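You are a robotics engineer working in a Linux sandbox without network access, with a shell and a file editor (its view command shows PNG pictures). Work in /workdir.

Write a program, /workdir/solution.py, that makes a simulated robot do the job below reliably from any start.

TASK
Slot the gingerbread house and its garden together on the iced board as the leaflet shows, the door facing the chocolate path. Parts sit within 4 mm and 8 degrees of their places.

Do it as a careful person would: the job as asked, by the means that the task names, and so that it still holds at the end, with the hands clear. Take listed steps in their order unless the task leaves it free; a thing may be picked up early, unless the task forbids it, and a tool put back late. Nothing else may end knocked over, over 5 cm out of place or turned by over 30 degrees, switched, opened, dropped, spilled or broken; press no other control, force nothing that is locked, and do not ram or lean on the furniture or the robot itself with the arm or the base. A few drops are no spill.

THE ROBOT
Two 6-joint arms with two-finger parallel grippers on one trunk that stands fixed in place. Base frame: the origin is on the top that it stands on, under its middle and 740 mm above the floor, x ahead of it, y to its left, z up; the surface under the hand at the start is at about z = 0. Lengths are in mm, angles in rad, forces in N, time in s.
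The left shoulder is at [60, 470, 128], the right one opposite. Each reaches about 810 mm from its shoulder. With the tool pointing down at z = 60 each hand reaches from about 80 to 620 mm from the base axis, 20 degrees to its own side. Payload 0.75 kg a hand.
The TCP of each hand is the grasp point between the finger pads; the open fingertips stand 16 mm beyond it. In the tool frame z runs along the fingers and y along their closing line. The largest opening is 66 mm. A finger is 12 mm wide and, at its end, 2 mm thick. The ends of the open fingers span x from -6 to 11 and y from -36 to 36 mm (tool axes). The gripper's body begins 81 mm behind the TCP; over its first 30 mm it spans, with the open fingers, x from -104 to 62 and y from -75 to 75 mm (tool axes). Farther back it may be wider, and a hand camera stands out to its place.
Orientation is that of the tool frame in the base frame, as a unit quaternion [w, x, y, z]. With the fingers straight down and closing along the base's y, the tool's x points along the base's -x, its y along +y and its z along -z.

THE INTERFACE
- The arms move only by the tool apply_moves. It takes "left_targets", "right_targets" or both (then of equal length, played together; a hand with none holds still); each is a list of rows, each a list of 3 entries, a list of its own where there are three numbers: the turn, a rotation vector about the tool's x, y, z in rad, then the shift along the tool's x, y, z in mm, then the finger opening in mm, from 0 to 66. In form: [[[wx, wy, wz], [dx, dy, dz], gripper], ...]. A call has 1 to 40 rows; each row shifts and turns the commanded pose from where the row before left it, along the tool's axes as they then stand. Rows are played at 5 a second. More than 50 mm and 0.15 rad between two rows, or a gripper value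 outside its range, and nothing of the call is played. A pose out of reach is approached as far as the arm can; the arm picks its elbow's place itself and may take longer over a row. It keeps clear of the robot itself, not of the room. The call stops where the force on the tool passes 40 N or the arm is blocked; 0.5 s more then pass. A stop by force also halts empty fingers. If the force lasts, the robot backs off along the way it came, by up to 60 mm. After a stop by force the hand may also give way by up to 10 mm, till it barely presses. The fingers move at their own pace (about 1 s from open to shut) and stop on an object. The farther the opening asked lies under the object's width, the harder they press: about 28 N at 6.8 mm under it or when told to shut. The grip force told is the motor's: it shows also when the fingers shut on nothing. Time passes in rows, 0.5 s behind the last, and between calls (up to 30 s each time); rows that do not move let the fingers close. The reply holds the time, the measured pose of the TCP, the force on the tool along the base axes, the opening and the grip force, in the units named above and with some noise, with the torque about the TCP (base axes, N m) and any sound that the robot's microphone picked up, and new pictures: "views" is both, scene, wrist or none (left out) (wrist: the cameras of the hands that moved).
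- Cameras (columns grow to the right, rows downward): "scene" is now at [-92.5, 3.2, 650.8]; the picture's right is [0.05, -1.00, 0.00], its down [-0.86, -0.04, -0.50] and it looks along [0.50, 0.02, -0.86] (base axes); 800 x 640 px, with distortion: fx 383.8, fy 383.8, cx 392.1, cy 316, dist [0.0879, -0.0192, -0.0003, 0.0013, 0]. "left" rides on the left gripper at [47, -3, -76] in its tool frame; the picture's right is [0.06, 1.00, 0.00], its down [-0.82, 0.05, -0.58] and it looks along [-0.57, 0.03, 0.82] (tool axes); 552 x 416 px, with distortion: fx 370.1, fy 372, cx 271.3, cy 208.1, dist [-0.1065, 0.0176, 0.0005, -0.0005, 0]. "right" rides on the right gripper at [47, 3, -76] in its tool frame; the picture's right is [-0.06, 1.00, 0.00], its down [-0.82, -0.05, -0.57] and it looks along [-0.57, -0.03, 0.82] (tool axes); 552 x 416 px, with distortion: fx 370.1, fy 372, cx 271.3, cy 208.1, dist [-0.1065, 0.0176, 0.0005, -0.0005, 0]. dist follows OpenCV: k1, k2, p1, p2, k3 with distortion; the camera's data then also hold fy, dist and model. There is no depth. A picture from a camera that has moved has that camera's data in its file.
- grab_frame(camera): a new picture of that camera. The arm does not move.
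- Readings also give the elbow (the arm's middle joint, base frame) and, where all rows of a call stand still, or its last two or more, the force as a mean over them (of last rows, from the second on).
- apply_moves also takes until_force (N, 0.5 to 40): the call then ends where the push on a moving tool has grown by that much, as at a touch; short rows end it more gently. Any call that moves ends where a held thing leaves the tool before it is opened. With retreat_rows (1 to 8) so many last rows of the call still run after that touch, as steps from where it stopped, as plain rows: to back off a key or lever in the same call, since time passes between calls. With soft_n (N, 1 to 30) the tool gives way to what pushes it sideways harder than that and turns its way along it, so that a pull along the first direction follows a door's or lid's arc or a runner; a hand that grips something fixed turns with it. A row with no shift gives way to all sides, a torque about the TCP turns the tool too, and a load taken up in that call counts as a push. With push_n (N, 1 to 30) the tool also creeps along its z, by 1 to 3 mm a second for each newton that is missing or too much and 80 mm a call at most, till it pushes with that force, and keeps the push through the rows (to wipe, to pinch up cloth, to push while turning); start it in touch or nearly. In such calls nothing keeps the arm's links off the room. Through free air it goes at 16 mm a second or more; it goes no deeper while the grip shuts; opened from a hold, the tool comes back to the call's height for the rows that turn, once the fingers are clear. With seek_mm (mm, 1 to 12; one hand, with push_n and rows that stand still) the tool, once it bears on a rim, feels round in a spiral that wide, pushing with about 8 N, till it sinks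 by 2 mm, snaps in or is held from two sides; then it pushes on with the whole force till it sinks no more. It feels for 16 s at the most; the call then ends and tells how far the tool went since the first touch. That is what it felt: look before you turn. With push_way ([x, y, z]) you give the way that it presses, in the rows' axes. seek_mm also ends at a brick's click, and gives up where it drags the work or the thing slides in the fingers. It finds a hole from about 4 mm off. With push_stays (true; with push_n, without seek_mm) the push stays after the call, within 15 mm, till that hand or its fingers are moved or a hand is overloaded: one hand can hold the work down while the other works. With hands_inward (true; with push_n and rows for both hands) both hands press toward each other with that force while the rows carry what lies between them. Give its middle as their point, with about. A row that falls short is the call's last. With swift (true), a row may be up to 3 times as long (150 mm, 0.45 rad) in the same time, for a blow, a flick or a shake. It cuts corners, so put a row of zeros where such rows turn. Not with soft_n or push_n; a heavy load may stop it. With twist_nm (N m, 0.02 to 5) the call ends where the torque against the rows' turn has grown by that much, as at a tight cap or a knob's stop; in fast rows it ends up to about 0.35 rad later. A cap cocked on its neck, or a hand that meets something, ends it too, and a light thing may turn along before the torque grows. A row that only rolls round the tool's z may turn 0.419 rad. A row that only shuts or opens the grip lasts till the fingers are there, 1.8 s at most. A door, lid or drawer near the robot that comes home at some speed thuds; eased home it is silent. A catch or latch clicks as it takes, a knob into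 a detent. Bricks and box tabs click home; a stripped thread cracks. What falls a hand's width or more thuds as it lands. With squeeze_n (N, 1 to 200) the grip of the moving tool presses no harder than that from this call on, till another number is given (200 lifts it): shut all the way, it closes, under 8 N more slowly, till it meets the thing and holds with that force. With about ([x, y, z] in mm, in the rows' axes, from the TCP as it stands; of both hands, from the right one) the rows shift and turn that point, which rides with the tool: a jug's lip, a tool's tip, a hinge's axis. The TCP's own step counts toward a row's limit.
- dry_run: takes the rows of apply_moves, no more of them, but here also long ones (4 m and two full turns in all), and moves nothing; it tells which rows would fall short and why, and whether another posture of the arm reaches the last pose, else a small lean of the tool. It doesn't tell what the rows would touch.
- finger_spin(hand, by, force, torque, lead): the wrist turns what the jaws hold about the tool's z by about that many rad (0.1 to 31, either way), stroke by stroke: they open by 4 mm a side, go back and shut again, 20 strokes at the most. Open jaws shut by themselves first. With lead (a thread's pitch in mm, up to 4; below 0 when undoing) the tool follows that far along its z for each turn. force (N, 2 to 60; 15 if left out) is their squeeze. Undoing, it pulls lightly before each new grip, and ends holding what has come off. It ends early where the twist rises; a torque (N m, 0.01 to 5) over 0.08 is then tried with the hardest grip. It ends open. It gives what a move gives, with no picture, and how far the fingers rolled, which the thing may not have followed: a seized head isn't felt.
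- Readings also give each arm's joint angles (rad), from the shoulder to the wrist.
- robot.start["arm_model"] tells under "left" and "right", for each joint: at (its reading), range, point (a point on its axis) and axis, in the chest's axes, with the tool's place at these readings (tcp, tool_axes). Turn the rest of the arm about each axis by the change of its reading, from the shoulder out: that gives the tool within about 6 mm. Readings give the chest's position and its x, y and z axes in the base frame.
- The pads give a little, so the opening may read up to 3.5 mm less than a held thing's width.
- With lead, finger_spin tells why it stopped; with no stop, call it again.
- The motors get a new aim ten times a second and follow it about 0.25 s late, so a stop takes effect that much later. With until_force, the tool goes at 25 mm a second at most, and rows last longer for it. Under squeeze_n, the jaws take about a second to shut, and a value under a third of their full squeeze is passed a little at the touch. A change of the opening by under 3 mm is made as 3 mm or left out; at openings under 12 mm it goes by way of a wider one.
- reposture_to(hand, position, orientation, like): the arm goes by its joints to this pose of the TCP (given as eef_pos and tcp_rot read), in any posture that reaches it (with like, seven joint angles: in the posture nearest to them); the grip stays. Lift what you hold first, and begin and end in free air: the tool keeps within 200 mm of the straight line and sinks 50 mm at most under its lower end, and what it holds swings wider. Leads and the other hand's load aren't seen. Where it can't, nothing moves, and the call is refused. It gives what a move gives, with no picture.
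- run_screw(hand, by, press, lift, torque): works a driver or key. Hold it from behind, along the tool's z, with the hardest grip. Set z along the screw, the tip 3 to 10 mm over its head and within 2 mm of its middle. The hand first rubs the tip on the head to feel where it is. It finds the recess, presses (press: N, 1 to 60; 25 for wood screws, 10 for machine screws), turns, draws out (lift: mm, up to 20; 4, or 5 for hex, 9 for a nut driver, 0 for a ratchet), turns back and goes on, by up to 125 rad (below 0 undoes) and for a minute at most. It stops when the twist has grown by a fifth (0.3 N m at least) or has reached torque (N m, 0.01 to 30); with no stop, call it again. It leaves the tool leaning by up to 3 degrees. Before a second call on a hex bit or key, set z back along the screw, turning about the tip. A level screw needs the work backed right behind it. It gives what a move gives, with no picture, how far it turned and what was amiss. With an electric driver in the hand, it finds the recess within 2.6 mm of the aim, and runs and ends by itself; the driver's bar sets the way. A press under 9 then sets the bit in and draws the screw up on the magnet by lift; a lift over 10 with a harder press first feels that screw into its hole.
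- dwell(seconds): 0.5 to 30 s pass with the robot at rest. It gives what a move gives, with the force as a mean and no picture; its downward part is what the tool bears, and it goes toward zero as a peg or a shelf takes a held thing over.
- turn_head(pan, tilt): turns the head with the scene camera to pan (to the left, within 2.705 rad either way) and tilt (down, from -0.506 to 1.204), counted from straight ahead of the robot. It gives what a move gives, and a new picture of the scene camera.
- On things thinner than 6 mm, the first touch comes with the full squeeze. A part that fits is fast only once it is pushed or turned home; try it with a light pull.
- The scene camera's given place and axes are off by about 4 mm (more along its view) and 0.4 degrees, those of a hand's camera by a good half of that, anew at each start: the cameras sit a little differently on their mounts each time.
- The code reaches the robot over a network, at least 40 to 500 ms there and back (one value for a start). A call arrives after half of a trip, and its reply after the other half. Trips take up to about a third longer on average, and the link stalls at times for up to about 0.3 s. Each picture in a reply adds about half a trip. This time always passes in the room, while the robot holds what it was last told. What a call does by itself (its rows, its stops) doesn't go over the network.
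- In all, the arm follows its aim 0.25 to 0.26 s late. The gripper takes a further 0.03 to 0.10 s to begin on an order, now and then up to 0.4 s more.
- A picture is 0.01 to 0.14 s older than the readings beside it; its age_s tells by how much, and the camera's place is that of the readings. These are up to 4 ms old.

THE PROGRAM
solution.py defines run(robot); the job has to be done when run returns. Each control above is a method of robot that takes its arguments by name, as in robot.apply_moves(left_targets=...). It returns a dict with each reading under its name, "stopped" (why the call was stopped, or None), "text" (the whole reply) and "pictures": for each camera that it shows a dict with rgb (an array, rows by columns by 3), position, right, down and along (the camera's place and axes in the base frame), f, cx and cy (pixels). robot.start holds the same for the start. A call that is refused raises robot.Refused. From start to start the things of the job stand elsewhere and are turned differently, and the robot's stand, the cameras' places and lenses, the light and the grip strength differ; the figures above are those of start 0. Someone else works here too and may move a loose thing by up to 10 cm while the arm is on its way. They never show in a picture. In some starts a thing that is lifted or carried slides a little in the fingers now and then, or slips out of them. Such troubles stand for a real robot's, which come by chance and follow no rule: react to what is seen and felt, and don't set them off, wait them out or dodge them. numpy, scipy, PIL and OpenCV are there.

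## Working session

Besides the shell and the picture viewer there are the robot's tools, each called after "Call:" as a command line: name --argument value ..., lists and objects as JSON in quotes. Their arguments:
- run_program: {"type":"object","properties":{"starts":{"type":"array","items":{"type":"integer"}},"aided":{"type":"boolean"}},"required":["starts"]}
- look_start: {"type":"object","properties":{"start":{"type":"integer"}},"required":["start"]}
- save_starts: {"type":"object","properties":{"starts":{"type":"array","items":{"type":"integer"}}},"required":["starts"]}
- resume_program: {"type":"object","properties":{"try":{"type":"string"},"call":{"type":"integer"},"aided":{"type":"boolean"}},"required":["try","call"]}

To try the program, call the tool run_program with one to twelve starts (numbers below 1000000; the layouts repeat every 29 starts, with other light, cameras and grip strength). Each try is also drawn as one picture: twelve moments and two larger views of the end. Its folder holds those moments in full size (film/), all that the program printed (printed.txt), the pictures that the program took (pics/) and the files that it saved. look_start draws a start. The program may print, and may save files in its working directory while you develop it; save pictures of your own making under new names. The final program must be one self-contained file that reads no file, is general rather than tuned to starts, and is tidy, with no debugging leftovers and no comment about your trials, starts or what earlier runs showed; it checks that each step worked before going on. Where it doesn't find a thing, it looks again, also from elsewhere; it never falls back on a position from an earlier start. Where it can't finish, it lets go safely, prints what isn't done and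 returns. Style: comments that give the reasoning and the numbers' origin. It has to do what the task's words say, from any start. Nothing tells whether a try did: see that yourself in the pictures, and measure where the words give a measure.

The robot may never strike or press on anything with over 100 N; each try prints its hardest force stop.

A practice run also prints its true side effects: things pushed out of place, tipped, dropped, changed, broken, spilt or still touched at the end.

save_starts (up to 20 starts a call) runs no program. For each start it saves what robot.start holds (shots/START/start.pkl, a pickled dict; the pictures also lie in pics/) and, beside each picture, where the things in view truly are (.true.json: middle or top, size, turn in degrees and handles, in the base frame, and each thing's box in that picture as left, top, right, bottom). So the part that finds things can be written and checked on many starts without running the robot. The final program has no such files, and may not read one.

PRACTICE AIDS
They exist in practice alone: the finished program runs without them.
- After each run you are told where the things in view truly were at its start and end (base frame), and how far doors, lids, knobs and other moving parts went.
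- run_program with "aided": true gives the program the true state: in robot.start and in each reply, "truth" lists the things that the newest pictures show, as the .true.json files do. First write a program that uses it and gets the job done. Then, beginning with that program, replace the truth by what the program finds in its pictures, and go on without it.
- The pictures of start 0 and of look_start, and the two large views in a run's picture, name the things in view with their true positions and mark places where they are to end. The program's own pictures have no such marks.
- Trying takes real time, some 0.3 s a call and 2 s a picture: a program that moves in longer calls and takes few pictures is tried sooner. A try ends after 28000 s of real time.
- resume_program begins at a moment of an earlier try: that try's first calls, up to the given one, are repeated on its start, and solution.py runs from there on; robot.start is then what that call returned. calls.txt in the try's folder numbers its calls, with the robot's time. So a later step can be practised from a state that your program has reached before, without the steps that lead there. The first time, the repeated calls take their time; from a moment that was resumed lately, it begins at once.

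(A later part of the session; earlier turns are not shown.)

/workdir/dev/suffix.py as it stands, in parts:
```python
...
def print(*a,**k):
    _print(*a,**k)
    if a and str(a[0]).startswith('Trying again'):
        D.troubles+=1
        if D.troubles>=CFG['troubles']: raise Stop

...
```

```bash
cd /workdir && cat > solution.py <<'E'
import pickle
def run(robot):
    S='left' if robot.start['left_finger_gap']<robot.start['right_finger_gap'] else 'right'
    def mv(o,sq,z=0): return robot.apply_moves(**{S+'_targets':[[[0,0,0],[0,0,z],o]]},squeeze_n=sq)
    g=lambda r:r[S+'_finger_gap'];f=lambda r:r[S+'_finger_force']
    out=[];j=0
    for s2 in (4,6,7.9):
      for z in (.6,0):
            res=[]
            for k in range(40):
                j+=1
                mv(25+j*.77%6,s2);robot.dwell(seconds=.5)
                mv(15+j*.37%6,7.9);w=robot.dwell(seconds=1);a=9.2+j*.29%1.2;b=mv(a,200);c=robot.dwell(seconds=1)
                d=mv(0,s2,z);e=robot.dwell(seconds=.5);h=mv(0,s2,-z)
                out.append((s2,z,g(w),a,g(b),g(c),[(r['t']-c['t'],g(r),f(r)) for r in (d,e,h)]))
                res.append((g(c),'%.0f%s%s%s'%(f(d),':%.0f'%f(e) if abs(f(d)-f(e))>1.5 else '','::%.0f'%f(h) if abs(f(h)-f(e))>1.5 else '','*' if d['t']-c['t']>1.5 else '')))
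                if any('heard' in r['text'] for r in (w,b,c,d,e)): print('CRASH',res[-1]);break
            print(s2,z,end=': ')
            for p in sorted({r[0] for r in res}): print('%.1f>'%p+','.join(r[1] for r in res if r[0]==p),end=' ')
            print()
    pickle.dump(out,open('g.pkl','wb'))
E
```

```text
(no output)
```

Call:
resume_program --try "083_start109" --call 95

```text
start 109: the program ran to its end; ended at 3276 s after 2160 calls; force stops 0; side effects: gb wall is still touched; picture: runs/087_start109/film.png
truly, at the start (base frame, mm): iced house board middle [310.0, 42.0, 13.0], turned -90.0 degrees; gingerbread side wall middle [255.0, 386.0, 54.0], turned -88.0 degrees; door gable middle [305.0, 387.0, 67.0], turned -88.0 degrees; gingerbread roof panel middle [215.0, -325.0, 32.0], turned 0.0 degrees; biscuit tree middle [358.0, 269.0, 56.0], turned -88.0 degrees; biscuit fence middle [365.0, -197.0, 33.0], turned -90.0 degrees; lollipop middle [424.0, -178.0, 10.0], turned -134.0 degrees; gingerbread side wall middle [205.0, 384.0, 54.0], turned -88.0 degrees; window gable middle [355.0, 389.0, 67.0], turned -88.0 degrees; gingerbread roof panel middle [354.0, -337.0, 32.0], turned 98.0 degrees; biscuit tree middle [308.0, 267.0, 56.0], turned -88.0 degrees; biscuit fence middle [315.0, -197.0, 33.0], turned -90.0 degrees; lollipop middle [433.0, -230.0, 9.0], turned 133.0 degrees; gingerbread chimney middle [216.0, -185.0, 41.0], turned -89.0 degrees; gingerbread man middle [258.0, 266.0, 54.0], turned -88.0 degrees; biscuit snowman middle [208.0, 264.0, 54.0], turned -88.0 degrees
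truly, at the end (base frame, mm): iced house board middle [310.0, 42.0, 13.0], turned -90.0 degrees; gingerbread side wall middle [254.0, 386.0, 54.0], turned -89.0 degrees; door gable middle [305.0, 387.0, 67.0], turned -88.0 degrees; gingerbread roof panel middle [215.0, -325.0, 32.0], turned 0.0 degrees; biscuit tree middle [358.0, 269.0, 56.0], turned -88.0 degrees; biscuit fence middle [365.0, -197.0, 33.0], turned -90.0 degrees; lollipop middle [424.0, -178.0, 10.0], turned -134.0 degrees; gingerbread side wall middle [205.0, 385.0, 54.0], turned -88.0 degrees; window gable middle [355.0, 389.0, 67.0], turned -88.0 degrees; gingerbread roof panel middle [354.0, -337.0, 32.0], turned 98.0 degrees; biscuit tree middle [308.0, 267.0, 56.0], turned -88.0 degrees; biscuit fence middle [315.0, -197.0, 33.0], turned -90.0 degrees; lollipop middle [433.0, -230.0, 9.0], turned 133.0 degrees; gingerbread chimney middle [216.0, -185.0, 41.0], turned -89.0 degrees; gingerbread man middle [258.0, 266.0, 54.0], turned -88.0 degrees; biscuit snowman middle [208.0, 265.0, 54.0], turned -88.0 degrees
4 0.6: 8.4>5* 8.7>17 9.1>14,5* 9.3>4* 9.5>5*,4*,4* 9.7>12 9.9>12,4* 10.1>32:4,5,7,6,4*,6,6,6,6,7,7,4*,6,6,6,6,7 10.3>6,5,4,5,6,6,5,5,6 10.4>4,5,4 
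4 0: 8.4>5* 8.6>5* 8.7>4*,5* 8.9>5*,4*,5* 9.1>4* 9.3>4*,5* 9.9>4*,4* 10.1>6,6,6,6,7,6,6,6,6,6,6,6,6,6,6,6 10.3>5,5,5,5,6,6,6 10.4>4,4,4 10.6>3,3 
6 0.6: 8.4>8* 8.9>7* 9.1>7*,8*,6* 9.7>7* 9.9>7,7,7,8,7,7,8 10.1>6,7,6,7,6,6,6,6,7,6,6,6 10.3>6,5,6,5,5,4,5,5,5,5,6,5 10.4>4 10.6>8* 10.8>9* 
6 0: 8.6>7*,8* 8.9>8* 9.1>7*,7*,7*,8* 9.7>8,8 9.9>8,8,7,7,7,7,6,7 10.1>6,6,6,6,6,7,5,6,6,6,6,6,6,6 10.3>5,5,4,4,5,5,5,5,5 
7.9 0.6: 8.4>7*,8* 8.6>8*,8* 8.9>7* 9.1>7* 9.7>8,8,8,8 9.9>7,8,8,7,7,7,8,8 10.1>5,6,6,6,6,7,6,6,6,6,7,6,6,6 10.3>5,5,5,5,6,5,5,6 
7.9 0: 8.4>8*,8* 8.9>7*,7* 9.5>9 9.7>8,8,8,8,8,8* 9.9>7,8,7,6,7,7,7,7,8 10.1>7,6,5,6,6,6,6,6,6,6,6,6,6,6,6 10.3>4,6,4 10.4>8* 10.6>9*
```

```bash
cd /workdir && cat > solution.py <<'E'
import pickle
def run(robot):
    S='left' if robot.start['left_finger_gap']<robot.start['right_finger_gap'] else 'right'
    def mv(o,sq,z=0):
        r=robot.apply_moves(**{S+'_targets':[[[0,0,0],[0,0,z],o]]},squeeze_n=sq);e=robot.dwell(seconds=1)
        if 'heard' in r['text']+e['text']: print('CRASH',o,sq,g(r),g(e),log[-3:]);raise SystemExit
        return e
    g=lambda r:r[S+'_finger_gap'];f=lambda r:r[S+'_finger_force']
    res=[];j=0;log=[];tries=[]
    try:
        for k in range(110):
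            w=mv((15,18,21,25)[k%4],7.9)
            for a in range(12):
                if a: w=mv(17-a*.7%2,7.9)
                c=mv(9.65,200);log.append((g(w),g(c)))
                if 9.25<g(c)<9.95: break
            else: tries.append(99);continue
            tries.append(a);e=mv(0,7.9);res.append((g(c),'%.0f'%f(e)))
    except SystemExit: pass
    for p in sorted({r[0] for r in res}): print('%.1f>'%p+','.join(r[1] for r in res if r[0]==p),end=' ')
    print('\ntries',*tries)
    for p in sorted({r[1] for r in log}): print('%.1f:%d'%(p,sum(r[1]==p for r in log)),end=' ')
    print();print(*['%.1f>%.1f'%l for l in log[:60]])
E
```

```text
(no output)
```

Call:
resume_program --try "083_start114" --call 1407

```text
start 114: the program ran to its end; ended at 8640 s after 5242 calls; force stops 0; side effects: none; picture: runs/088_start114/film.png
truly, at the start (base frame, mm): iced house board middle [291.0, 39.0, 13.0], turned -14.0 degrees; gingerbread side wall middle [325.0, 403.0, 54.0], turned -89.0 degrees; door gable middle [375.0, 404.0, 67.0], turned -89.0 degrees; gingerbread roof panel middle [265.0, -325.0, 32.0], turned 0.0 degrees; biscuit tree middle [428.0, 285.0, 56.0], turned -89.0 degrees; biscuit fence middle [415.0, -197.0, 33.0], turned -90.0 degrees; lollipop middle [324.0, -132.0, 5.0], turned -107.0 degrees; gingerbread side wall middle [275.0, 401.0, 54.0], turned -89.0 degrees; window gable middle [425.0, 405.0, 67.0], turned -89.0 degrees; gingerbread roof panel middle [385.0, -325.0, 32.0], turned 0.0 degrees; biscuit tree middle [378.0, 284.0, 56.0], turned -89.0 degrees; biscuit fence middle [365.0, -197.0, 33.0], turned -90.0 degrees; lollipop middle [310.0, -222.0, 45.0], turned -90.0 degrees; gingerbread chimney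 middle [238.0, -166.0, 41.0], turned -177.0 degrees; gingerbread man middle [328.0, 283.0, 54.0], turned -89.0 degrees; biscuit snowman middle [278.0, 281.0, 54.0], turned -89.0 degrees
truly, at the end (base frame, mm): iced house board middle [291.0, 39.0, 13.0], turned -14.0 degrees; gingerbread side wall middle [255.0, 84.0, 60.0], turned -104.0 degrees; door gable middle [289.0, 34.0, 85.0], turned 166.0 degrees; gingerbread roof panel middle [254.0, 85.0, 127.0], turned 166.0 degrees; biscuit tree middle [418.0, 70.0, 62.0], turned 167.0 degrees; biscuit fence middle [413.0, -219.0, 33.0], turned -90.0 degrees; lollipop middle [239.0, -26.0, 51.0], turned 165.0 degrees; gingerbread side wall middle [343.0, 63.0, 60.0], turned 76.0 degrees; window gable middle [308.0, 112.0, 85.0], turned -14.0 degrees; gingerbread roof panel middle [344.0, 64.0, 127.0], turned -14.0 degrees; biscuit tree middle [193.0, 124.0, 62.0], turned 166.0 degrees; biscuit fence middle [363.0, -81.0, 39.0], turned -14.0 degrees; lollipop middle [309.0, -43.0, 51.0], turned -18.0 degrees; gingerbread chimney middle [299.0, 75.0, 165.0], turned 166.0 degrees; gingerbread man middle [172.0, 21.0, 60.0], turned -13.0 degrees; biscuit snowman middle [389.0, -31.0, 60.0], turned -15.0 degrees
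9.8>11 
tries 99 99 99 99 99 99 99 99 99 99 99 99 99 99 99 99 99 99 1 99 99 99 99 99 99 99 99 99 99 99 99 99 99 99 99 99 99 99 99 99 99 99 99 99 99 99 99 99 99 99 99 99 99 99 99 99 99 99 99 99 99 99 99 99 99 99 99 99 99 99 99 99 99 99 99 99 99 99 99 99 99 99 99 99 99 99 99 99 99 99 99 99 99 99 99 99 99 99 99 99 99 99 99 99 99 99 99 99 99 99
8.7:2 9.0:4 9.2:2 9.8:1 10.1:139 10.4:1162 
16.2>10.1 16.2>10.1 15.1>10.4 17.4>10.4 16.2>10.4 15.4>10.4 17.4>10.4 16.2>10.4 15.4>10.4 16.2>10.4 16.2>10.4 15.4>10.4 18.2>10.4 16.2>10.4 15.4>10.4 17.4>10.4 16.2>10.4 15.4>10.4 17.4>10.4 16.2>10.4 15.4>10.4 16.2>10.4 16.2>10.4 15.4>10.4 21.3>10.4 16.2>10.4 15.4>10.4 17.4>10.4 16.2>10.4 15.4>10.4 17.4>10.4 16.2>10.4 15.4>10.4 16.2>10.4 16.2>10.4 15.4>10.4 25.2>10.4 16.2>10.4 15.4>9.0 17.1>10.1 16.2>10.1 15.1>10.1 17.1>10.1 16.2>10.1 15.1>10.1 17.1>10.1 16.2>10.1 15.1>10.1 15.1>10.1 16.2>10.1 15.1>10.1 17.1>10.1 16.2>10.1 15.1>10.1 17.1>10.1 16.2>10.1 15.1>10.1 17.1>10.1 16.2>10.1 15.1>10.1
```

```bash
cd /workdir && cat > solution.py <<'E'
import numpy as np
def run(robot):
    S='left'
    g=lambda r:r[S+'_finger_gap']
    def mv(os,sq=200):
        r=robot.apply_moves(**{S+'_targets':[[[0,0,0],[0,0,0],o] for o in os]},squeeze_n=sq);e=robot.dwell(seconds=.5)
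        print('%s>%.1f%s'%(','.join('%.1f'%o for o in os),g(e),'~' if abs(g(r)-g(e))>.1 else ''),end=' ')
    R=np.random.default_rng(0)
    print('big',end=' ')
    for k in range(24): mv([R.uniform(9,10) if k%2 else R.uniform(15,30)])
    print('\n66',end=' ')
    for k in range(6): mv([R.uniform(63,66)]);mv([66]);mv([R.uniform(15,30)]);mv([9.2])
    print('\nsmall<12',end=' ')
    for k in range(30): mv([R.uniform(9,11.8)])
    print('\nsmall>12',end=' ')
    for k in range(20): mv([R.uniform(15,18)])
    print('\nramp',end=' ')
    for k in range(8): mv([20]);mv(list(np.linspace(20,9.3,k+3)[1:])[-8:])
    print('\nzero',end=' ')
    for k in range(8): mv([0]);mv([R.uniform(15,30)]);mv([9.2])
    print('\nsq',end=' ')
    for k in range(20): mv([20]);mv([R.uniform(11,12)],7.9)
E
```

```text
(no output)
```

Call:
run_program --starts '[109]'

```text
start 109: the program ran to its end; ended at 462 s after 356 calls; force stops 0; side effects: none; picture: runs/089_start109/film.png
truly, at the start (base frame, mm): iced house board middle [310.0, 42.0, 13.0], turned -90.0 degrees; gingerbread side wall middle [255.0, 386.0, 54.0], turned -88.0 degrees; door gable middle [305.0, 387.0, 67.0], turned -88.0 degrees; gingerbread roof panel middle [215.0, -325.0, 32.0], turned 0.0 degrees; biscuit tree middle [358.0, 269.0, 56.0], turned -88.0 degrees; biscuit fence middle [365.0, -197.0, 33.0], turned -90.0 degrees; lollipop middle [424.0, -178.0, 10.0], turned -134.0 degrees; gingerbread side wall middle [205.0, 384.0, 54.0], turned -88.0 degrees; window gable middle [355.0, 389.0, 67.0], turned -88.0 degrees; gingerbread roof panel middle [354.0, -337.0, 32.0], turned 98.0 degrees; biscuit tree middle [308.0, 267.0, 56.0], turned -88.0 degrees; biscuit fence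 middle [315.0, -197.0, 33.0], turned -90.0 degrees; lollipop middle [433.0, -230.0, 9.0], turned 133.0 degrees; gingerbread chimney middle [216.0, -185.0, 41.0], turned -89.0 degrees; gingerbread man middle [258.0, 266.0, 54.0], turned -88.0 degrees; biscuit snowman middle [208.0, 264.0, 54.0], turned -88.0 degrees
truly, at the end (base frame, mm): iced house board middle [310.0, 42.0, 13.0], turned -90.0 degrees; gingerbread side wall middle [255.0, 386.0, 54.0], turned -88.0 degrees; door gable middle [305.0, 387.0, 67.0], turned -88.0 degrees; gingerbread roof panel middle [215.0, -325.0, 32.0], turned 0.0 degrees; biscuit tree middle [358.0, 269.0, 56.0], turned -88.0 degrees; biscuit fence middle [365.0, -197.0, 33.0], turned -90.0 degrees; lollipop middle [424.0, -178.0, 10.0], turned -134.0 degrees; gingerbread side wall middle [205.0, 384.0, 54.0], turned -88.0 degrees; window gable middle [355.0, 389.0, 67.0], turned -88.0 degrees; gingerbread roof panel middle [354.0, -337.0, 32.0], turned 98.0 degrees; biscuit tree middle [308.0, 267.0, 56.0], turned -88.0 degrees; biscuit fence middle [315.0, -197.0, 33.0], turned -90.0 degrees; lollipop middle [433.0, -230.0, 9.0], turned 133.0 degrees; gingerbread chimney middle [216.0, -185.0, 41.0], turned -89.0 degrees; gingerbread man middle [258.0, 266.0, 54.0], turned -88.0 degrees; biscuit snowman middle [208.0, 264.0, 54.0], turned -88.0 degrees
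big 24.6>24.3 9.3>8.6 15.6>15.6 9.0>9.1 27.2>27.2 9.9>10.3 24.1>24.1 9.7>10.3 23.2>23.2 9.9>10.3 27.2>27.2 9.0>8.4 27.9>27.4 9.0>8.7 25.9>25.6 9.2>9.3 27.9>27.4 9.5>8.7 19.5>19.8 9.4>9.7 15.4>15.8 9.1>9.3 25.1>25.5 9.6>8.7 
66 64.8>65.4 66.0>65.4 20.8>20.7 9.2>9.7 66.0>65.9 66.0>65.9 29.7>29.8 9.2>9.9 65.1>65.4 66.0>65.4 24.8>25.3 9.2>8.6 65.1>65.4 66.0>65.4 20.8>20.3 9.2>8.9 63.4>63.3 66.0>65.9 25.8>26.0 9.2>10.1 64.6>64.2 66.0>64.2 19.7>19.8 9.2>9.7 
small<12 10.4>9.7 11.5>11.6 11.6>11.6 10.0>9.1 10.6>11.0 9.9>8.9 10.7>11.0 9.9>9.9 10.1>9.9 11.5>12.0 9.6>9.1 10.7>11.0 9.2>9.7 11.3>11.6 11.2>11.6 9.7>9.9 11.5>12.0 9.2>9.9 9.9>9.9 9.4>9.9 10.3>9.9 11.2>10.8~ 9.6>9.7 9.1>9.7 10.1>9.7 9.6>9.7 9.3>9.7 10.6>9.7 9.8>9.7 10.9>10.6 
small>12 15.6>15.6 17.8>18.6 16.1>15.6 15.3>15.6 16.9>15.6 17.8>18.6 16.3>15.6 17.9>18.6 16.5>15.6 16.3>15.6 16.9>15.6 18.0>18.6 17.8>18.6 16.4>15.6 17.3>15.6 16.5>15.6 16.6>15.6 17.4>18.6 16.2>15.6 17.2>15.6 
ramp 20.0>19.6 14.7,9.3>9.1 20.0>20.1 16.4,12.9,9.3>8.9 20.0>19.9 17.3,14.7,12.0,9.3>8.4 20.0>20.3 17.9,15.7,13.6,11.4,9.3>8.6 20.0>19.6 18.2,16.4,14.7,12.9,11.1,9.3>9.1 20.0>20.1 18.5,16.9,15.4,13.9,12.4,10.8,9.3>8.4 20.0>20.3 18.7,17.3,16.0,14.7,13.3,12.0,10.6,9.3>10.3 20.0>20.3 17.6,16.4,15.2,14.1,12.9,11.7,10.5,9.3>8.6 
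zero 0.0>0.0 25.7>26.0 9.2>10.1 0.0>0.0 29.0>29.1 9.2>10.1 0.0>0.0 16.7>16.9 9.2>10.1 0.0>0.0 25.9>26.0 9.2>10.1 0.0>0.0 28.9>29.1 9.2>10.1 0.0>0.0 29.5>30.0 9.2>10.1 0.0>0.0 15.2>15.0 9.2>10.1 0.0>0.0 28.0>27.9 9.2>10.1 
sq 20.0>19.9 12.0>11.0 20.0>20.1 12.0>12.3 20.0>20.3 11.1>11.6 20.0>19.6 12.0>13.7 20.0>19.6 11.9>13.7 20.0>19.6 11.8>10.8 20.0>19.8 11.5>11.6~ 20.0>20.3 11.2>11.6 20.0>19.6 11.8>11.0 20.0>20.1 11.9>12.3 20.0>20.3 11.3>12.2 20.0>20.1 11.5>11.2 20.0>20.1 11.4>11.2 20.0>20.1 11.9>11.4~ 20.0>20.3 11.0>12.2~ 20.0>19.8 11.7>11.0 20.0>19.9 11.6>11.6 20.0>19.6 11.0>10.6~ 20.0>19.6 11.7>12.0 20.0>19.9 11.0>10.8~
```

```bash
cd /workdir && cat > solution.py <<'E'
import pickle
def run(robot):
    S='left' if robot.start['left_finger_gap']<robot.start['right_finger_gap'] else 'right'
    def mv(o,sq,z=0):
        r=robot.apply_moves(**{S+'_targets':[[[0,0,0],[0,0,z],o]]},squeeze_n=sq);e=robot.dwell(seconds=1)
        if 'heard' in r['text']+e['text']: print('CRASH',o,sq,g(r),g(e),log[-3:]);raise SystemExit
        return e
    g=lambda r:r[S+'_finger_gap'];f=lambda r:r[S+'_finger_force']
    try:
      for pol in 'ABC':
        res=[];log=[];tries=[]
        for k in range(22):
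            w=mv(66,7.9);mv((15,18,21,25)[k%4],7.9)
            for a in range(10):
                if pol=='A':
                    if a: mv(15+a*.7%2,7.9)
                    c=mv((9.3,9.,9.6)[a%3],200)
                if pol=='B':
                    if a: mv(16,7.9);mv(11.5,7.9)
                    c=mv(9.3,200)
                if pol=='C':
                    if a: mv(11.6+a*.3%1,200)
                    c=mv((9.3,9.,9.6)[a%3],200)
                log.append(g(c))
                if 9.15<g(c)<9.85: break
            else: tries.append(99);continue
            tries.append(a);e=mv(0,7.9);res.append((g(c),'%.0f'%f(e)))
        print(pol,end=' ')
        for p in sorted({r[0] for r in res}): print('%.1f>'%p+','.join(r[1] for r in res if r[0]==p),end=' ')
        print('\ntries',*tries)
        for p in sorted(set(log)): print('%.1f:%d'%(p,log.count(p)),end=' ')
        print()
    except SystemExit: pass
E
```

```text
(no output)
```

Call:
resume_program --try "083_start114" --call 1407

```text
start 114: the program ran to its end; ended at 3613 s after 1084 calls; force stops 0; side effects: none; picture: runs/090_start114/film.png
truly, at the start (base frame, mm): iced house board middle [291.0, 39.0, 13.0], turned -14.0 degrees; gingerbread side wall middle [325.0, 403.0, 54.0], turned -89.0 degrees; door gable middle [375.0, 404.0, 67.0], turned -89.0 degrees; gingerbread roof panel middle [265.0, -325.0, 32.0], turned 0.0 degrees; biscuit tree middle [428.0, 285.0, 56.0], turned -89.0 degrees; biscuit fence middle [415.0, -197.0, 33.0], turned -90.0 degrees; lollipop middle [324.0, -132.0, 5.0], turned -107.0 degrees; gingerbread side wall middle [275.0, 401.0, 54.0], turned -89.0 degrees; window gable middle [425.0, 405.0, 67.0], turned -89.0 degrees; gingerbread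 roof panel middle [385.0, -325.0, 32.0], turned 0.0 degrees; biscuit tree middle [378.0, 284.0, 56.0], turned -89.0 degrees; biscuit fence middle [365.0, -197.0, 33.0], turned -90.0 degrees; lollipop middle [310.0, -222.0, 45.0], turned -90.0 degrees; gingerbread chimney middle [238.0, -166.0, 41.0], turned -177.0 degrees; gingerbread man middle [328.0, 283.0, 54.0], turned -89.0 degrees; biscuit snowman middle [278.0, 281.0, 54.0], turned -89.0 degrees
truly, at the end (base frame, mm): iced house board middle [291.0, 39.0, 13.0], turned -14.0 degrees; gingerbread side wall middle [255.0, 84.0, 60.0], turned -104.0 degrees; door gable middle [289.0, 34.0, 85.0], turned 166.0 degrees; gingerbread roof panel middle [254.0, 85.0, 127.0], turned 166.0 degrees; biscuit tree middle [418.0, 70.0, 62.0], turned 167.0 degrees; biscuit fence middle [413.0, -216.0, 33.0], turned -90.0 degrees; lollipop middle [239.0, -26.0, 51.0], turned 165.0 degrees; gingerbread side wall middle [343.0, 63.0, 60.0], turned 76.0 degrees; window gable middle [308.0, 112.0, 85.0], turned -14.0 degrees; gingerbread roof panel middle [344.0, 64.0, 127.0], turned -14.0 degrees; biscuit tree middle [193.0, 124.0, 62.0], turned 166.0 degrees; biscuit fence middle [363.0, -81.0, 39.0], turned -14.0 degrees; lollipop middle [309.0, -43.0, 51.0], turned -18.0 degrees; gingerbread chimney middle [299.0, 75.0, 165.0], turned 166.0 degrees; gingerbread man middle [172.0, 21.0, 60.0], turned -13.0 degrees; biscuit snowman middle [389.0, -31.0, 60.0], turned -15.0 degrees
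A 9.2>15,15,15,15,15,15 9.5>15,15,15,14,14,13,14,14 9.8>13,13,11,13,13 
tries 0 0 1 5 0 5 0 0 99 9 0 1 1 99 0 2 2 0 99 0 0 1
8.1:7 8.4:11 8.7:8 9.0:8 9.2:6 9.5:8 9.8:5 10.1:21 10.4:2 
B 9.2>15,16,16,15,15,15,16,16 9.5>15,13,14,14,14,14,14 9.8>12,11,12,13,11,12,12 
tries 0 0 1 0 0 0 1 0 0 1 0 8 2 1 3 4 0 1 0 2 2 0
8.4:5 8.7:6 9.0:6 9.2:8 9.5:7 9.8:7 10.1:9 
C 9.2>16,16,16,16,16,16 9.5>13,14,15,14,14,13,13 9.8>11,11,12,11,13,12 
tries 2 0 5 0 4 0 2 2 0 1 2 0 3 0 1 0 0 0 99 99 0 99
8.1:6 8.4:2 8.7:3 9.0:5 9.2:6 9.5:7 9.8:6 10.1:36
```

```bash
cd /workdir && cat dev/c3.py | head -30; ./py dev/c3.py 083_start109 1880-1904 2>&1 | cut -c1-200; sed -n '452,470p' runs/083_start109/printed.txt | cut -c1-230
```

```text
from lib import *
np.set_printoptions(precision=1)
d=sorted(glob.glob('runs/'+sys.argv[1]+'*'))[-1];C=pickle.load(open(d+'/calls.pkl','rb'));names=dict((int(l.split()[0]),l.split()[-1]) for l in open(d+'/calls.txt'))
for r in sys.argv[2:]:
    a,b=map(int,r.split('-'))
    for n,sd,_,q,m,aim,gap,f,sq in C:
        if a<=n<=b: T=forward(sd,q);print(n,sd[0],names.get(n,'')[:5],apply(T,PINCH),T[:3,2].round(2)*10,'gap',gap,sq,'f',f)
1880 r dwell [148.1  88.8 147.7] [ 2.4  4.9 -8.4] gap 65.9 0.0 f [-0.4, -0.9, -0.2]
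1881 r apply [148.   88.8 147.8] [ 2.4  4.9 -8.4] gap 65.9 0.0 f [1.2, 6.4, 2.2]
1882 r apply [176.3  69.  147.3] [ 0.1  5.5 -8.4] gap 65.9 0.0 f [3.1, 9.9, -1.2]
1883 r apply [176.1  68.7 147.3] [ 0.1  5.5 -8.4] gap 65.9 0.1 f [-0.5, -0.9, -1.6]
1884 l apply [210.3 141.   74.4] [ 0.1 -8.1 -5.9] gap 7.2 14.3 f [-1.0, -2.2, 4.8]
1885 l repos [209.6 141.8  73.6] [ 0.1 -8.1 -5.9] gap 7.2 14.4 f [-1.7, 0.6, 0.4]
1886 l apply [210.8 141.2  70.9] [ 0.1 -8.1 -5.9] gap 7.2 14.6 f [0.6, -2.5, 4.3]
1887 l apply [208.8 141.5  67.9] [ 0.1 -8.1 -5.9] gap 7.2 14.6 f [2.4, -0.5, 4.0]
1888 l apply [209.  141.7  65.9] [ 0.1 -8.1 -5.8] gap 7.2 14.9 f [0.0, -1.8, 4.3]
1889 l apply [209.7 142.7  62.3] [ 0.1 -8.1 -5.9] gap 7.2 14.7 f [0.0, -2.1, 3.5]
1890 l apply [209.1 141.9  60.2] [ 0.1 -8.1 -5.9] gap 7.2 14.1 f [1.9, 0.5, 4.0]
1891 l apply [209.1 142.2  58.4] [ 0.1 -8.1 -5.9] gap 7.2 14.6 f [1.2, -1.2, 5.3]
1892 l apply [209.2 142.   56.2] [ 0.1 -8.1 -5.9] gap 7.2 14.6 f [0.9, -1.1, 3.9]
1893 l apply [209.2 143.5  55.5] [ 0.1 -8.1 -5.9] gap 7.2 14.7 f [6.6, -8.5, -5.3]
1894 l apply [208.6 145.1  56.4] [ 0.1 -8.1 -5.9] gap 7.2 14.9 f [7.9, -12.1, -8.2]
1895 l apply [208.7 145.5  56.9] [ 0. -8. -6.] gap 7.2 15.3 f [-0.2, 0.8, -6.3]
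1896 l apply [208.8 145.1  56.6] [ 0.1 -8.  -6.1] gap 7.2 14.9 f [4.4, 0.7, -7.1]
1897 l apply [209.1 144.7  56.1] [ 0.  -7.9 -6.2] gap 7.2 15.0 f [0.3, 6.4, 0.0]
1898 l apply [208.9 144.6  55.5] [-0.  -7.8 -6.3] gap 7.2 15.5 f [2.7, 1.9, -0.6]
1899 l apply [208.6 144.1  55.5] [-0.1 -7.7 -6.3] gap 7.4 15.4 f [7.4, 0.6, -3.1]
1900 l apply [208.1 144.1  55.4] [-0.1 -7.7 -6.4] gap 7.4 15.8 f [7.2, 1.4, -3.7]
1901 l apply [207.9 143.8  54.4] [-0.1 -7.6 -6.5] gap 7.6 16.0 f [8.7, -1.0, -2.0]
1902 l apply [205.6 143.3  53.4] [-0.2 -7.5 -6.7] gap 2.9 0.0 f [0.8, 1.4, -2.8]
1903 l apply [201.2 142.8  52.4] [-0.3 -7.4 -6.7] gap 0.0 26.4 f [-2.4, 0.6, -1.3]
1904 l repos [201.3 142.7  52.6] [-0.3 -7.4 -6.7] gap 0.0 25.9 f [-1.6, 0.4, -0.1]
1796 3545 2144s   measured 0.83/84 0.46/84 board 0.98/61 0.97/54 off goal [ 0.2 -0.2 -0.5] [-0.3 -0.5  0.6] miss 0.6 0.8 cams 0.8 0.4
1797 3547 2145s  overview
1797 3547 2146s  route fence left 4.0 [ 0.  0. 33.] w8 z[ 0.7 -0.  -0.7] b54  1s
1797 3547 2147s  route fence right 6.2 [ 0.  0. 33.] w8 z[-0.1  0.  -1. ] b36 ('via', False, array([213.7, -55.8,  14. ])) 1s
1797 3547 2147s  TAKE left fence [ 0.  0. 33.] w8 z[ 0.7 -0.  -0.7] b54
1803 3571 2155s   pin fence True 0.94/42 moved [0.2 0.6 0.2] [-0.3 -0.7 -0. ] 
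1866 3661 2183s   GRASP left w8.0 in 45: from 9.3 to 7.2/15
1874 3669 2188s  INSERT left fence [ -98. -100.   14.]
1883 3693 2202s    pin fence True  moved [ 0.6  1.1 -1.5] [ 0.2 -0.4  0.1] 
1883 3693 2202s   measured 0.70/52 0.85/95 0.73/87 board 0.96/38 0.98/50 0.99/62 off goal [ 0.8  1.7 28.7] [ 0.9 -0.3  0.4] miss 28.8 1.0 cams 0.7 1.0 1.1
1883 3693 2202s   corner first -8.0
1902 3715 2216s    !! left None ['heard: crash'] [0.8, 1.4, -2.8]
1903 3716 2217s    HARD left 0.0 26.4
1903 3716 2217s    !! left stopped in row 1 (left hand): the held thing left the tool; the commanded pose is now the measured one [] [-2.4, 0.6, -1.3]
Trying again: the left arm stopped: stopped in row 1 (left hand): the held thing left the tool; the commanded pose is now the measured one.
1913 3726 2220s  RECOVER
1914 3728 2220s   LOSE fence
1917 3732 2221s   open left from 0.0/26 to 15.0/0
1929 3753 2230s   fitting board True [311.5  44.5] -88.7 0.65/1859
```

```bash
cd /workdir && cat src/40_room.py
```

```text
# --------------------------------------------------------------------------- the room

class Kind:
    """What is known of one sort of part: its shape, how it can rest, and where it can be pinched.
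    A pinch is a point, the line along which the fingers close, the width there and a cost."""

    def __init__(self, shape, faces=(), pinches=(), rests=(np.eye(4), FLAT), stable=None, twin_sides=True, red_spot=None):
        self.shape, self.rests, self.stable = shape, rests, stable or rests       # it is set down in the stable ones only
        self.can_lie, self.foot = np.ptp(shape.skin[:, 1]) < 10, np.ptp(shape.skin[shape.skin[:, 2] < 10, 0])
        self.heft = np.prod(np.sort(np.ptp(shape.skin, axis=0))[1:]) / 12000       # about 1 for a wall
        self.spot, self.colour = (shape.middle(), BROWN) if red_spot is None else (np.array(red_spot), RED)
        self.turns = spin(Z, [0, 180] if twin_sides else [0])
        self.pinches = [((x, 0, z), Y, 8.0, 0.0) for x, z in faces] + list(pinches)

    def lies(self, T):
        return self.can_lie and abs(T[2, 2]) < 0.7


def both_sides(*points):
    return [(sense * x, z) for x, z in points for sense in (-1, 1)]


def across(x, z, width):
    """A pinch on the rim, for a part that lies flat. It holds less surely than one on the faces."""
    return (x, 0, z), X, width, 1.5


GABLE_GRIPS = dict(faces=[(0, 98), (0, 85)] + both_sides((22, 84), (42, 66), (52, 50), (28, 12)),
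                   pinches=[across(-57.3, 28, 15.4), across(57.3, 28, 15.4)])
KINDS = {
    "wall": Kind(wall_shape(), [(0, 74), (0, 60), (0, 16)] + both_sides((20, 72), (45, 30)),
                 [across(-53.3, 60, 17.4), across(53.3, 60, 17.4)]),
    "door gable": Kind(gable_shape(True), **GABLE_GRIPS),
    "window gable": Kind(gable_shape(False), **GABLE_GRIPS),
    "roof panel": Kind(roof_shape(), rests=[np.eye(4), spin(Y, 155), spin(Y, -158)], stable=[np.eye(4)], twin_sides=False,
                       pinches=[((50, 0, z), rot(Z, angle * DEG) @ X, 20, cost)
                                for angle in range(0, 180, 30) for z, cost in ((17, 0), (20, 0.5))]
                       + [((x, y, 4), Z, 8, 3) for x, y in ((16, 0), (76, 0), (46, -55), (46, 55))]),
    "chimney": Kind(chimney_shape(), rests=[np.eye(4), FLAT, spin(Y, 90), spin(X, 180)],
                    stable=[np.eye(4), FLAT, spin(Y, 90)],
                    pinches=[((0, 0, z), way, width, 0) for z in (30, 22) for way, width in ((Y, 28), (X, 38))]),
    "tree": Kind(tree_shape(), [(0, 76), (0, 54), (0, 32), (0, 11)], [across(0, 10, 24), across(0, 45, 40), across(0, 67, 28.6)]),
    "man": Kind(man_shape(), [(0, 78), (0, 58), (0, 42), (0, 10)], [across(0, 46, 24.6), across(0, 79, 24.6)]),
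    "snowman": Kind(snowman_shape(), [(0, 78), (0, 62), (0, 36), (0, 12)], [across(0, 34, 41.6), across(0, 62, 29.6)]),
    "lollipop": Kind(lollipop_shape(), red_spot=(0, 0, 58), stable=[FLAT],
                     rests=[spin(X, lean) @ spin(Z, roll) for lean in range(40, 125, 16) for roll in range(0, 180, 30)],
                     pinches=[((x, 0, 60), Y, 9, abs(x) / 12) for x in (0, -12, 12)]
                     + [((0, 0, 58), rot(Y, angle * DEG) @ X, 30, 0.7 + abs(angle) / 60) for angle in (-45, -22, 0, 22, 45)]
                     + [((0, 0, z), rot(Z, angle * DEG) @ X, 6.5, cost)
                        for angle in (0, 15, 45, 90, 135, 165) for z, cost in ((33, 0.7), (15, 1.5))]),
    "fence": Kind(fence_shape(), [(0, 33), (0, 12)] + both_sides((20, 30)), [across(0, 6, 52)]),
}

# The kit comes packed: which part stands in which slot (x, y) of the rack and the tray.
RACK_SLOTS = [("wall", 0, -100), ("wall", 0, -50), ("door gable", 0, 0), ("window gable", 0, 50),
              ("snowman", 120, -100), ("man", 120, -50), ("tree", 120, 0), ("tree", 120, 50)]
TRAY_SLOTS = [("fence", 0, 0), ("fence", 0, 50)]
TRAY_HOLES = [(-32, -57), (20, -57)]
SLOT_FLOOR = 8.0
LOOSE = ["roof panel", "roof panel", "chimney", "lollipop", "lollipop"]
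TABLE = (60, 620, -560, 560)        # the part of the table that the hands can work on
FOUND = 0.42                        # support from which a thing counts as seen; plain wood gives 0.1 to 0.3


class Place:
    """Where a part belongs, in the board's axes. It goes in along its own z, from depth mm up; entry mm
    before the end, point (its own axes) has to find the way. Anchors are the places and spots that it sits on."""

    def __init__(self, name, T, depth=SLOT_DEPTH, point=(0, 0, 0), anchors=(), entry=None, flat=False):
        self.name, self.T, self.point, self.anchors = name, T, np.array(point, float), anchors
        self.depth, self.entry, self.flat, self.part = depth, entry or depth, flat, None

    def up(self, goal):
        return Z if self.flat else goal[:3, 2]

    def ready(self):
        return all(anchor.part for anchor, _ in self.anchors)

    def goal(self, board):
        """Its pose in the room, moved along with the anchors: they have some play in their own slots."""
        if not self.anchors or not self.ready():
            return board.T @ self.T
        spots = np.array([spot for _, spot in self.anchors], float)
        moved = np.array([apply(place.part.local @ inverse(place.T), spot) for place, spot in self.anchors])
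        span, middle = spots[1] - spots[0], spots.mean(0)
        turn = np.cross(span, moved[1] - moved[0])[2] / (span @ span)
        return board.T @ pose(rot(Z, turn), (*moved.mean(0)[:2], middle[2])) @ shift(-middle) @ self.T

    def miss(self, part, board):
        """How far the part is from this place: mm at its middle or its foot, and degrees."""
        errors = inverse(board.T @ self.T) @ part.T @ part.kind.turns
        error = errors[norm(turn_of(errors)).argmin()]
        points = np.array([part.shape.middle(), self.point])
        return norm(apply(error, points) - points).max(), norm(turn_of(error)) / DEG

    def done(self, board):
        return self.part is not None and np.less(self.miss(self.part, board), (4, 8)).all()


def leaflet_steps():
    """The leaflet's nine steps. The slots were measured on the board, which they are marked out on."""
    def in_slots(name, *spots, yaw=0):
        return [Place(name, level(x, y, BOARD_TOP - SLOT_DEPTH, yaw)) for x, y in spots]

    walls = in_slots("wall", (-45, 35), (45, 35), yaw=90)
    gables = [Place(name, level(0, y, BOARD_TOP), 80, (0, 0, 40), [(wall, (wall.T[0, 3], y, 80)) for wall in walls], 42)
              for name, y in (("door gable", -5), ("window gable", 75))]
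    roofs = [Place("roof panel", level(0, 35, BOARD_TOP + APEX, yaw) @ spin(Y, SLOPE) @ shift(X), 16, (30, 0, 0),
                   [(gable, (x, gable.T[1, 3], 130)) for gable in gables]) for yaw, x in ((0, 30), (180, -30))]
    chimney = Place("chimney", level(0, 35, 142.6), 10, (0, 0, 5), [(roof, (0, y, 148)) for roof, y in zip(roofs, (-35, 105))])
    return [walls, gables, roofs, [chimney], in_slots("tree", (-116, 60), (116, 60)),
            in_slots("man", (-112, -45)) + in_slots("snowman", (112, -45)),
            in_slots("lollipop", (-36, -75), (36, -75)), in_slots("fence", (-98, -100), (98, -100))]


class Part(Thing):
    def __init__(self, name, T=np.eye(4), parent=None):
        super().__init__(name, KINDS[name].shape, T, parent)
        self.kind, self.place, self.known = KINDS[name], None, False

    def holder(self):
        return self.parent if isinstance(self.parent, Arm) else None


class Room:
    """Where everything is thought to be."""

    def __init__(self):
        self.board, self.leaflet = Thing("board", board_shape()), Thing("leaflet", leaflet_shape())
        self.rack = Thing("rack", stand_shape(-78, 163, -131, 76))
        self.tray = Thing("tray", stand_shape(-57, 198, -161, 71))
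        self.fittings, self.rough = [], set()       # those found so far, and those seen only from afar
        self.shoves = []                            # the ways in which the tray has been pushed
        self.slots = [(name, level(x, y, SLOT_FLOOR), stand) for stand, slots in
                      ((self.rack, RACK_SLOTS), (self.tray, TRAY_SLOTS)) for name, x, y in slots]
        self.parts = [Part(*slot) for slot in self.slots] + [Part(name) for name in LOOSE]
        self.steps = leaflet_steps()
        self.places = list(itertools.chain(*self.steps))
        self.slots += [(place.name, place.T, self.board) for place in self.places]
        self.slots += [("lollipop", level(x, y, SLOT_FLOOR, yaw), self.tray) for x, y in TRAY_HOLES for yaw in range(0, 180, 15)]

    def things(self, *without):
        return [thing for thing in self.fittings + [p for p in self.parts if p.known] if thing not in without]

    def riders(self, stand):
        return [part for part in self.parts if part.parent is stand]

    def put_in_order(self):
        """Within a step the place farther from the tray goes first, so that the nearer one can serve as a stopover."""
        self.places = [place for step in self.steps
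                       for place in sorted(step, key=lambda place: -(self.board.T @ place.T)[:2, 3].sum())]

    def forerunners(self, place):
        """The parts that will be built in before this place's turn."""
        return [Part(other.name, self.board.T @ other.T) for other in self.places[:self.places.index(place)]]

    def bears(self, place):
        return any(anchor is place and other.part for other in self.places for anchor, _ in other.anchors)

    def free_slots(self, part):
        """Where the part can stand in the garden for a while; a round hole takes it at any turn."""
        stops = []
        for place in self.places:
            slack = KINDS[place.name].foot - part.kind.foot
            if place.name == part.name == "lollipop":
                stops += list(place.T @ spin(Z, np.arange(0, 180, 30)))
            elif not place.anchors and part.kind.can_lie and part.kind.foot > 20 and -1 < slack < 30:
                spare = max(round(slack / 2) - 3, 0)
                stops += [place.T @ shift(along * X) for along in {0, -spare, spare}]
        stops = np.reshape(stops, (-1, 4, 4))
        stops = stops[overlap(part.shape, shift(SLOT_DEPTH * Z) @ self.board.T @ stops, self.things(part, self.board)) < -3]
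        return [Place(part.name, T) for T in stops]

    def in_the_way(self, part):
        """Whether a loose part lies on the board or so near that the garden would hem it in."""
        near = gaps(apply(part.T, part.shape.skin)[None], 0, self.board.solids())[0] < 30
        return bool(part.holder()) or near and part.kind.lies(part.T)

    def relief(self, without):
        """A function for the height of what lies under points: a stand, the board, a flat part or the table."""
        xs, ys = np.arange(TABLE[0] - 90, TABLE[1] + 90, 2), np.arange(TABLE[2] - 90, TABLE[3] + 90, 2)
        heights = np.zeros((len(xs), len(ys)))
        for thing in self.things(without, self.leaflet):
            points = apply(thing.T, thing.shape.skin)
            if points[:, 2].max() < 50:
                top = np.median(points[points[:, 2] > np.median(points[:, 2]) - 0.1, 2])
                cover = np.zeros(heights.shape, np.uint8)
                cv2.fillConvexPoly(cover, cv2.convexHull(np.int32((points[:, 1::-1] - (ys[0], xs[0])) / 2)), 1)
                heights = np.maximum(heights, cv2.erode(cover, np.ones((5, 5))) * top)
        limit = np.array(heights.shape) - 1
        return lambda at: heights[tuple(np.moveaxis(np.clip((at[..., :2] - (xs[0], ys[0])) / 2, 0, limit).astype(int), -1, 0))]

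    def suspects(self, view):
        """Patches of biscuit brown or sweet red that nothing known accounts for, largest first: points 15 mm over the table."""
        patches = view.discounting(self.things()).patches([BROWN, RED])
        _, _, sizes, middles = cv2.connectedComponentsWithStats(cv2.morphologyEx(patches, cv2.MORPH_CLOSE, np.ones((3, 3))))
        rays = np.column_stack([(middles - view.centre) / view.focal, np.ones(len(middles))]) @ view.T[:3, :3].T
        depths = (15 - view.T[2, 3]) / np.minimum(rays[:, 2], -1e-3)
        points, areas = view.T[:3, 3] + rays * depths[:, None], sizes[:, cv2.CC_STAT_AREA] * (depths / view.focal[0]) ** 2
        # A sweet on a wall covers some 40 square mm, a lollipop's disc 250 to 700.
        keep = (areas > 130) & (points[:, :2] > TABLE[::2]).all(1) & (points[:, :2] < TABLE[1::2]).all(1)
        keep &= ~hidden(points - 30 * X, view.T[:3, 3], self.leaflet.solids(), 0)
        keep[0] = False
        return points[keep][np.argsort(-areas[keep])]

    def pick(self, part, arm):
        self.lose(part)
        part.ride(arm)
        part.known, arm.load = True, part

    def lose(self, part):
        if part.place:
            part.place.part = part.place = None
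        part.ride(None)
        part.known = False

    def note(self, part):
        """Notes what a part that is at rest rides on, and the place that it sits in."""
        self.lose(part)
        part.known = True
        if part.kind.lies(part.T):      # pictures from above leave some mm of doubt about its height; the ground does not
            skin = apply(part.T, part.shape.skin)
            height = (skin[:, 2] - self.relief(part)(skin)).min()
            part.T = shift(-height * (abs(height) < 8) * Z) @ part.T
        for stand in (self.board, self.rack, self.tray):
            if stand.shape.solids[0][0].distance(apply(inverse(stand.T), part.middle() * (1, 1, 0))) < 1:
                part.ride(stand)
        for place in self.places:
            if place.name == part.name and not place.part and np.less(place.miss(part, self.board), (15, 20)).all():
                part.place, place.part = place, part

    def group(self, thing):
        """A fitting with all that is slotted into it as one thing, and the other things."""
        members = [thing] + [part for part in self.riders(thing) if part.place or part.name not in LOOSE]
        return Thing(thing.name, joined(members, thing.T), thing.T), self.things(*members)

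    def refit(self, views, thing):
        """Follows a small shift of a fitting, if that plainly suits the pictures better, and tells if it was seen."""
        group, others = self.group(thing)
        before = joint_support(views, group, others)
        after = locate(views, group, others, Doubt(group, group.T, (3, 3, 0.05), (0.02, 0.02, 1)))
        if after > max(FOUND, before + 0.05):
            thing.T = flattened(group.T)
        return max(before, after) > FOUND

    def seek_fitting(self, views, thing, spots, yaws):
        """Seeks a fitting at all these spots and turns, and tells if it was seen."""
        group, others = self.group(thing)
        poses = (shift(spots)[:, None] @ spin(Z, yaws)).reshape(-1, 4, 4)
        seen = hunt([view.discounting(others) for view in views], group, others, poses, (4, 4, 1), (0.2, 0.2, 2), 8) > 0.3
        if seen:
            thing.T = flattened(group.T)
        return seen

    def find_fitting(self, view, thing):
        """Finds the board, the leaflet or a stand in an overview, and tells if its place is known.
        A stand is told by what it carries; when it is empty, it no longer matters."""
        riders = [part for part in self.riders(thing) if part.name not in LOOSE]
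        stand = thing in (self.rack, self.tray)
        if thing in self.fittings and (self.refit([view], thing) or stand and not riders):
            return True
        step = 4.5 if stand else 8.5
        spots = grid(np.arange(TABLE[0], TABLE[1] + 60, step), np.arange(*TABLE[2:], step), [0])
        if stand:
            spots = spots[view.discounting(self.group(thing)[1]).near_patch(spots + 30 * Z, BROWN, 20)]
        if self.seek_fitting([view], thing, spots, np.arange(0, 360, 5) if thing is self.board else np.arange(-135, -44, 3.5)):
            self.fittings += [thing] * (thing not in self.fittings)
            self.rough.add(thing)
            for part in riders:
                part.known = True
        return thing in self.fittings

    def find_part(self, views, part, near, radius):
        """Seeks a part within radius of near, in any way that it can have come to rest, and tells its score."""
        views, ground, kind = [view.discounting(self.things(part)) for view in views], self.relief(part), part.kind

        def plausible(points):
            return np.all([view.near_patch(points, kind.colour, 10 if kind.can_lie else 22) for view in views], 0)

        spots = grid(*2 * [np.arange(-radius, radius, 4)], [0]) + (*near[:2], 0)
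        spots = spots[np.any([plausible(spots + height * Z) for height in (5, 20, 35, 50, 65)], 0)]
        poses = [np.array([part.T] + [stand.T @ T for name, T, stand in self.slots if name == part.name])]
        for turned in (spin(Z, np.arange(0, 360, 9))[:, None] @ np.array(kind.rests) @ shift(-kind.spot)).reshape(-1, 4, 4):
            feet = spots[:, None] + apply(turned, part.shape.skin[::1 + len(part.shape.skin) // 30])
            settled = spots + Z * (ground(feet) - feet[..., 2]).max(1)[:, None]
            poses.append(shift(settled) @ turned)
        poses = np.concatenate(poses)
        return hunt(views, part, self.things(part), poses[plausible(apply(poses, kind.spot))], 2.5, 6, 11)
```

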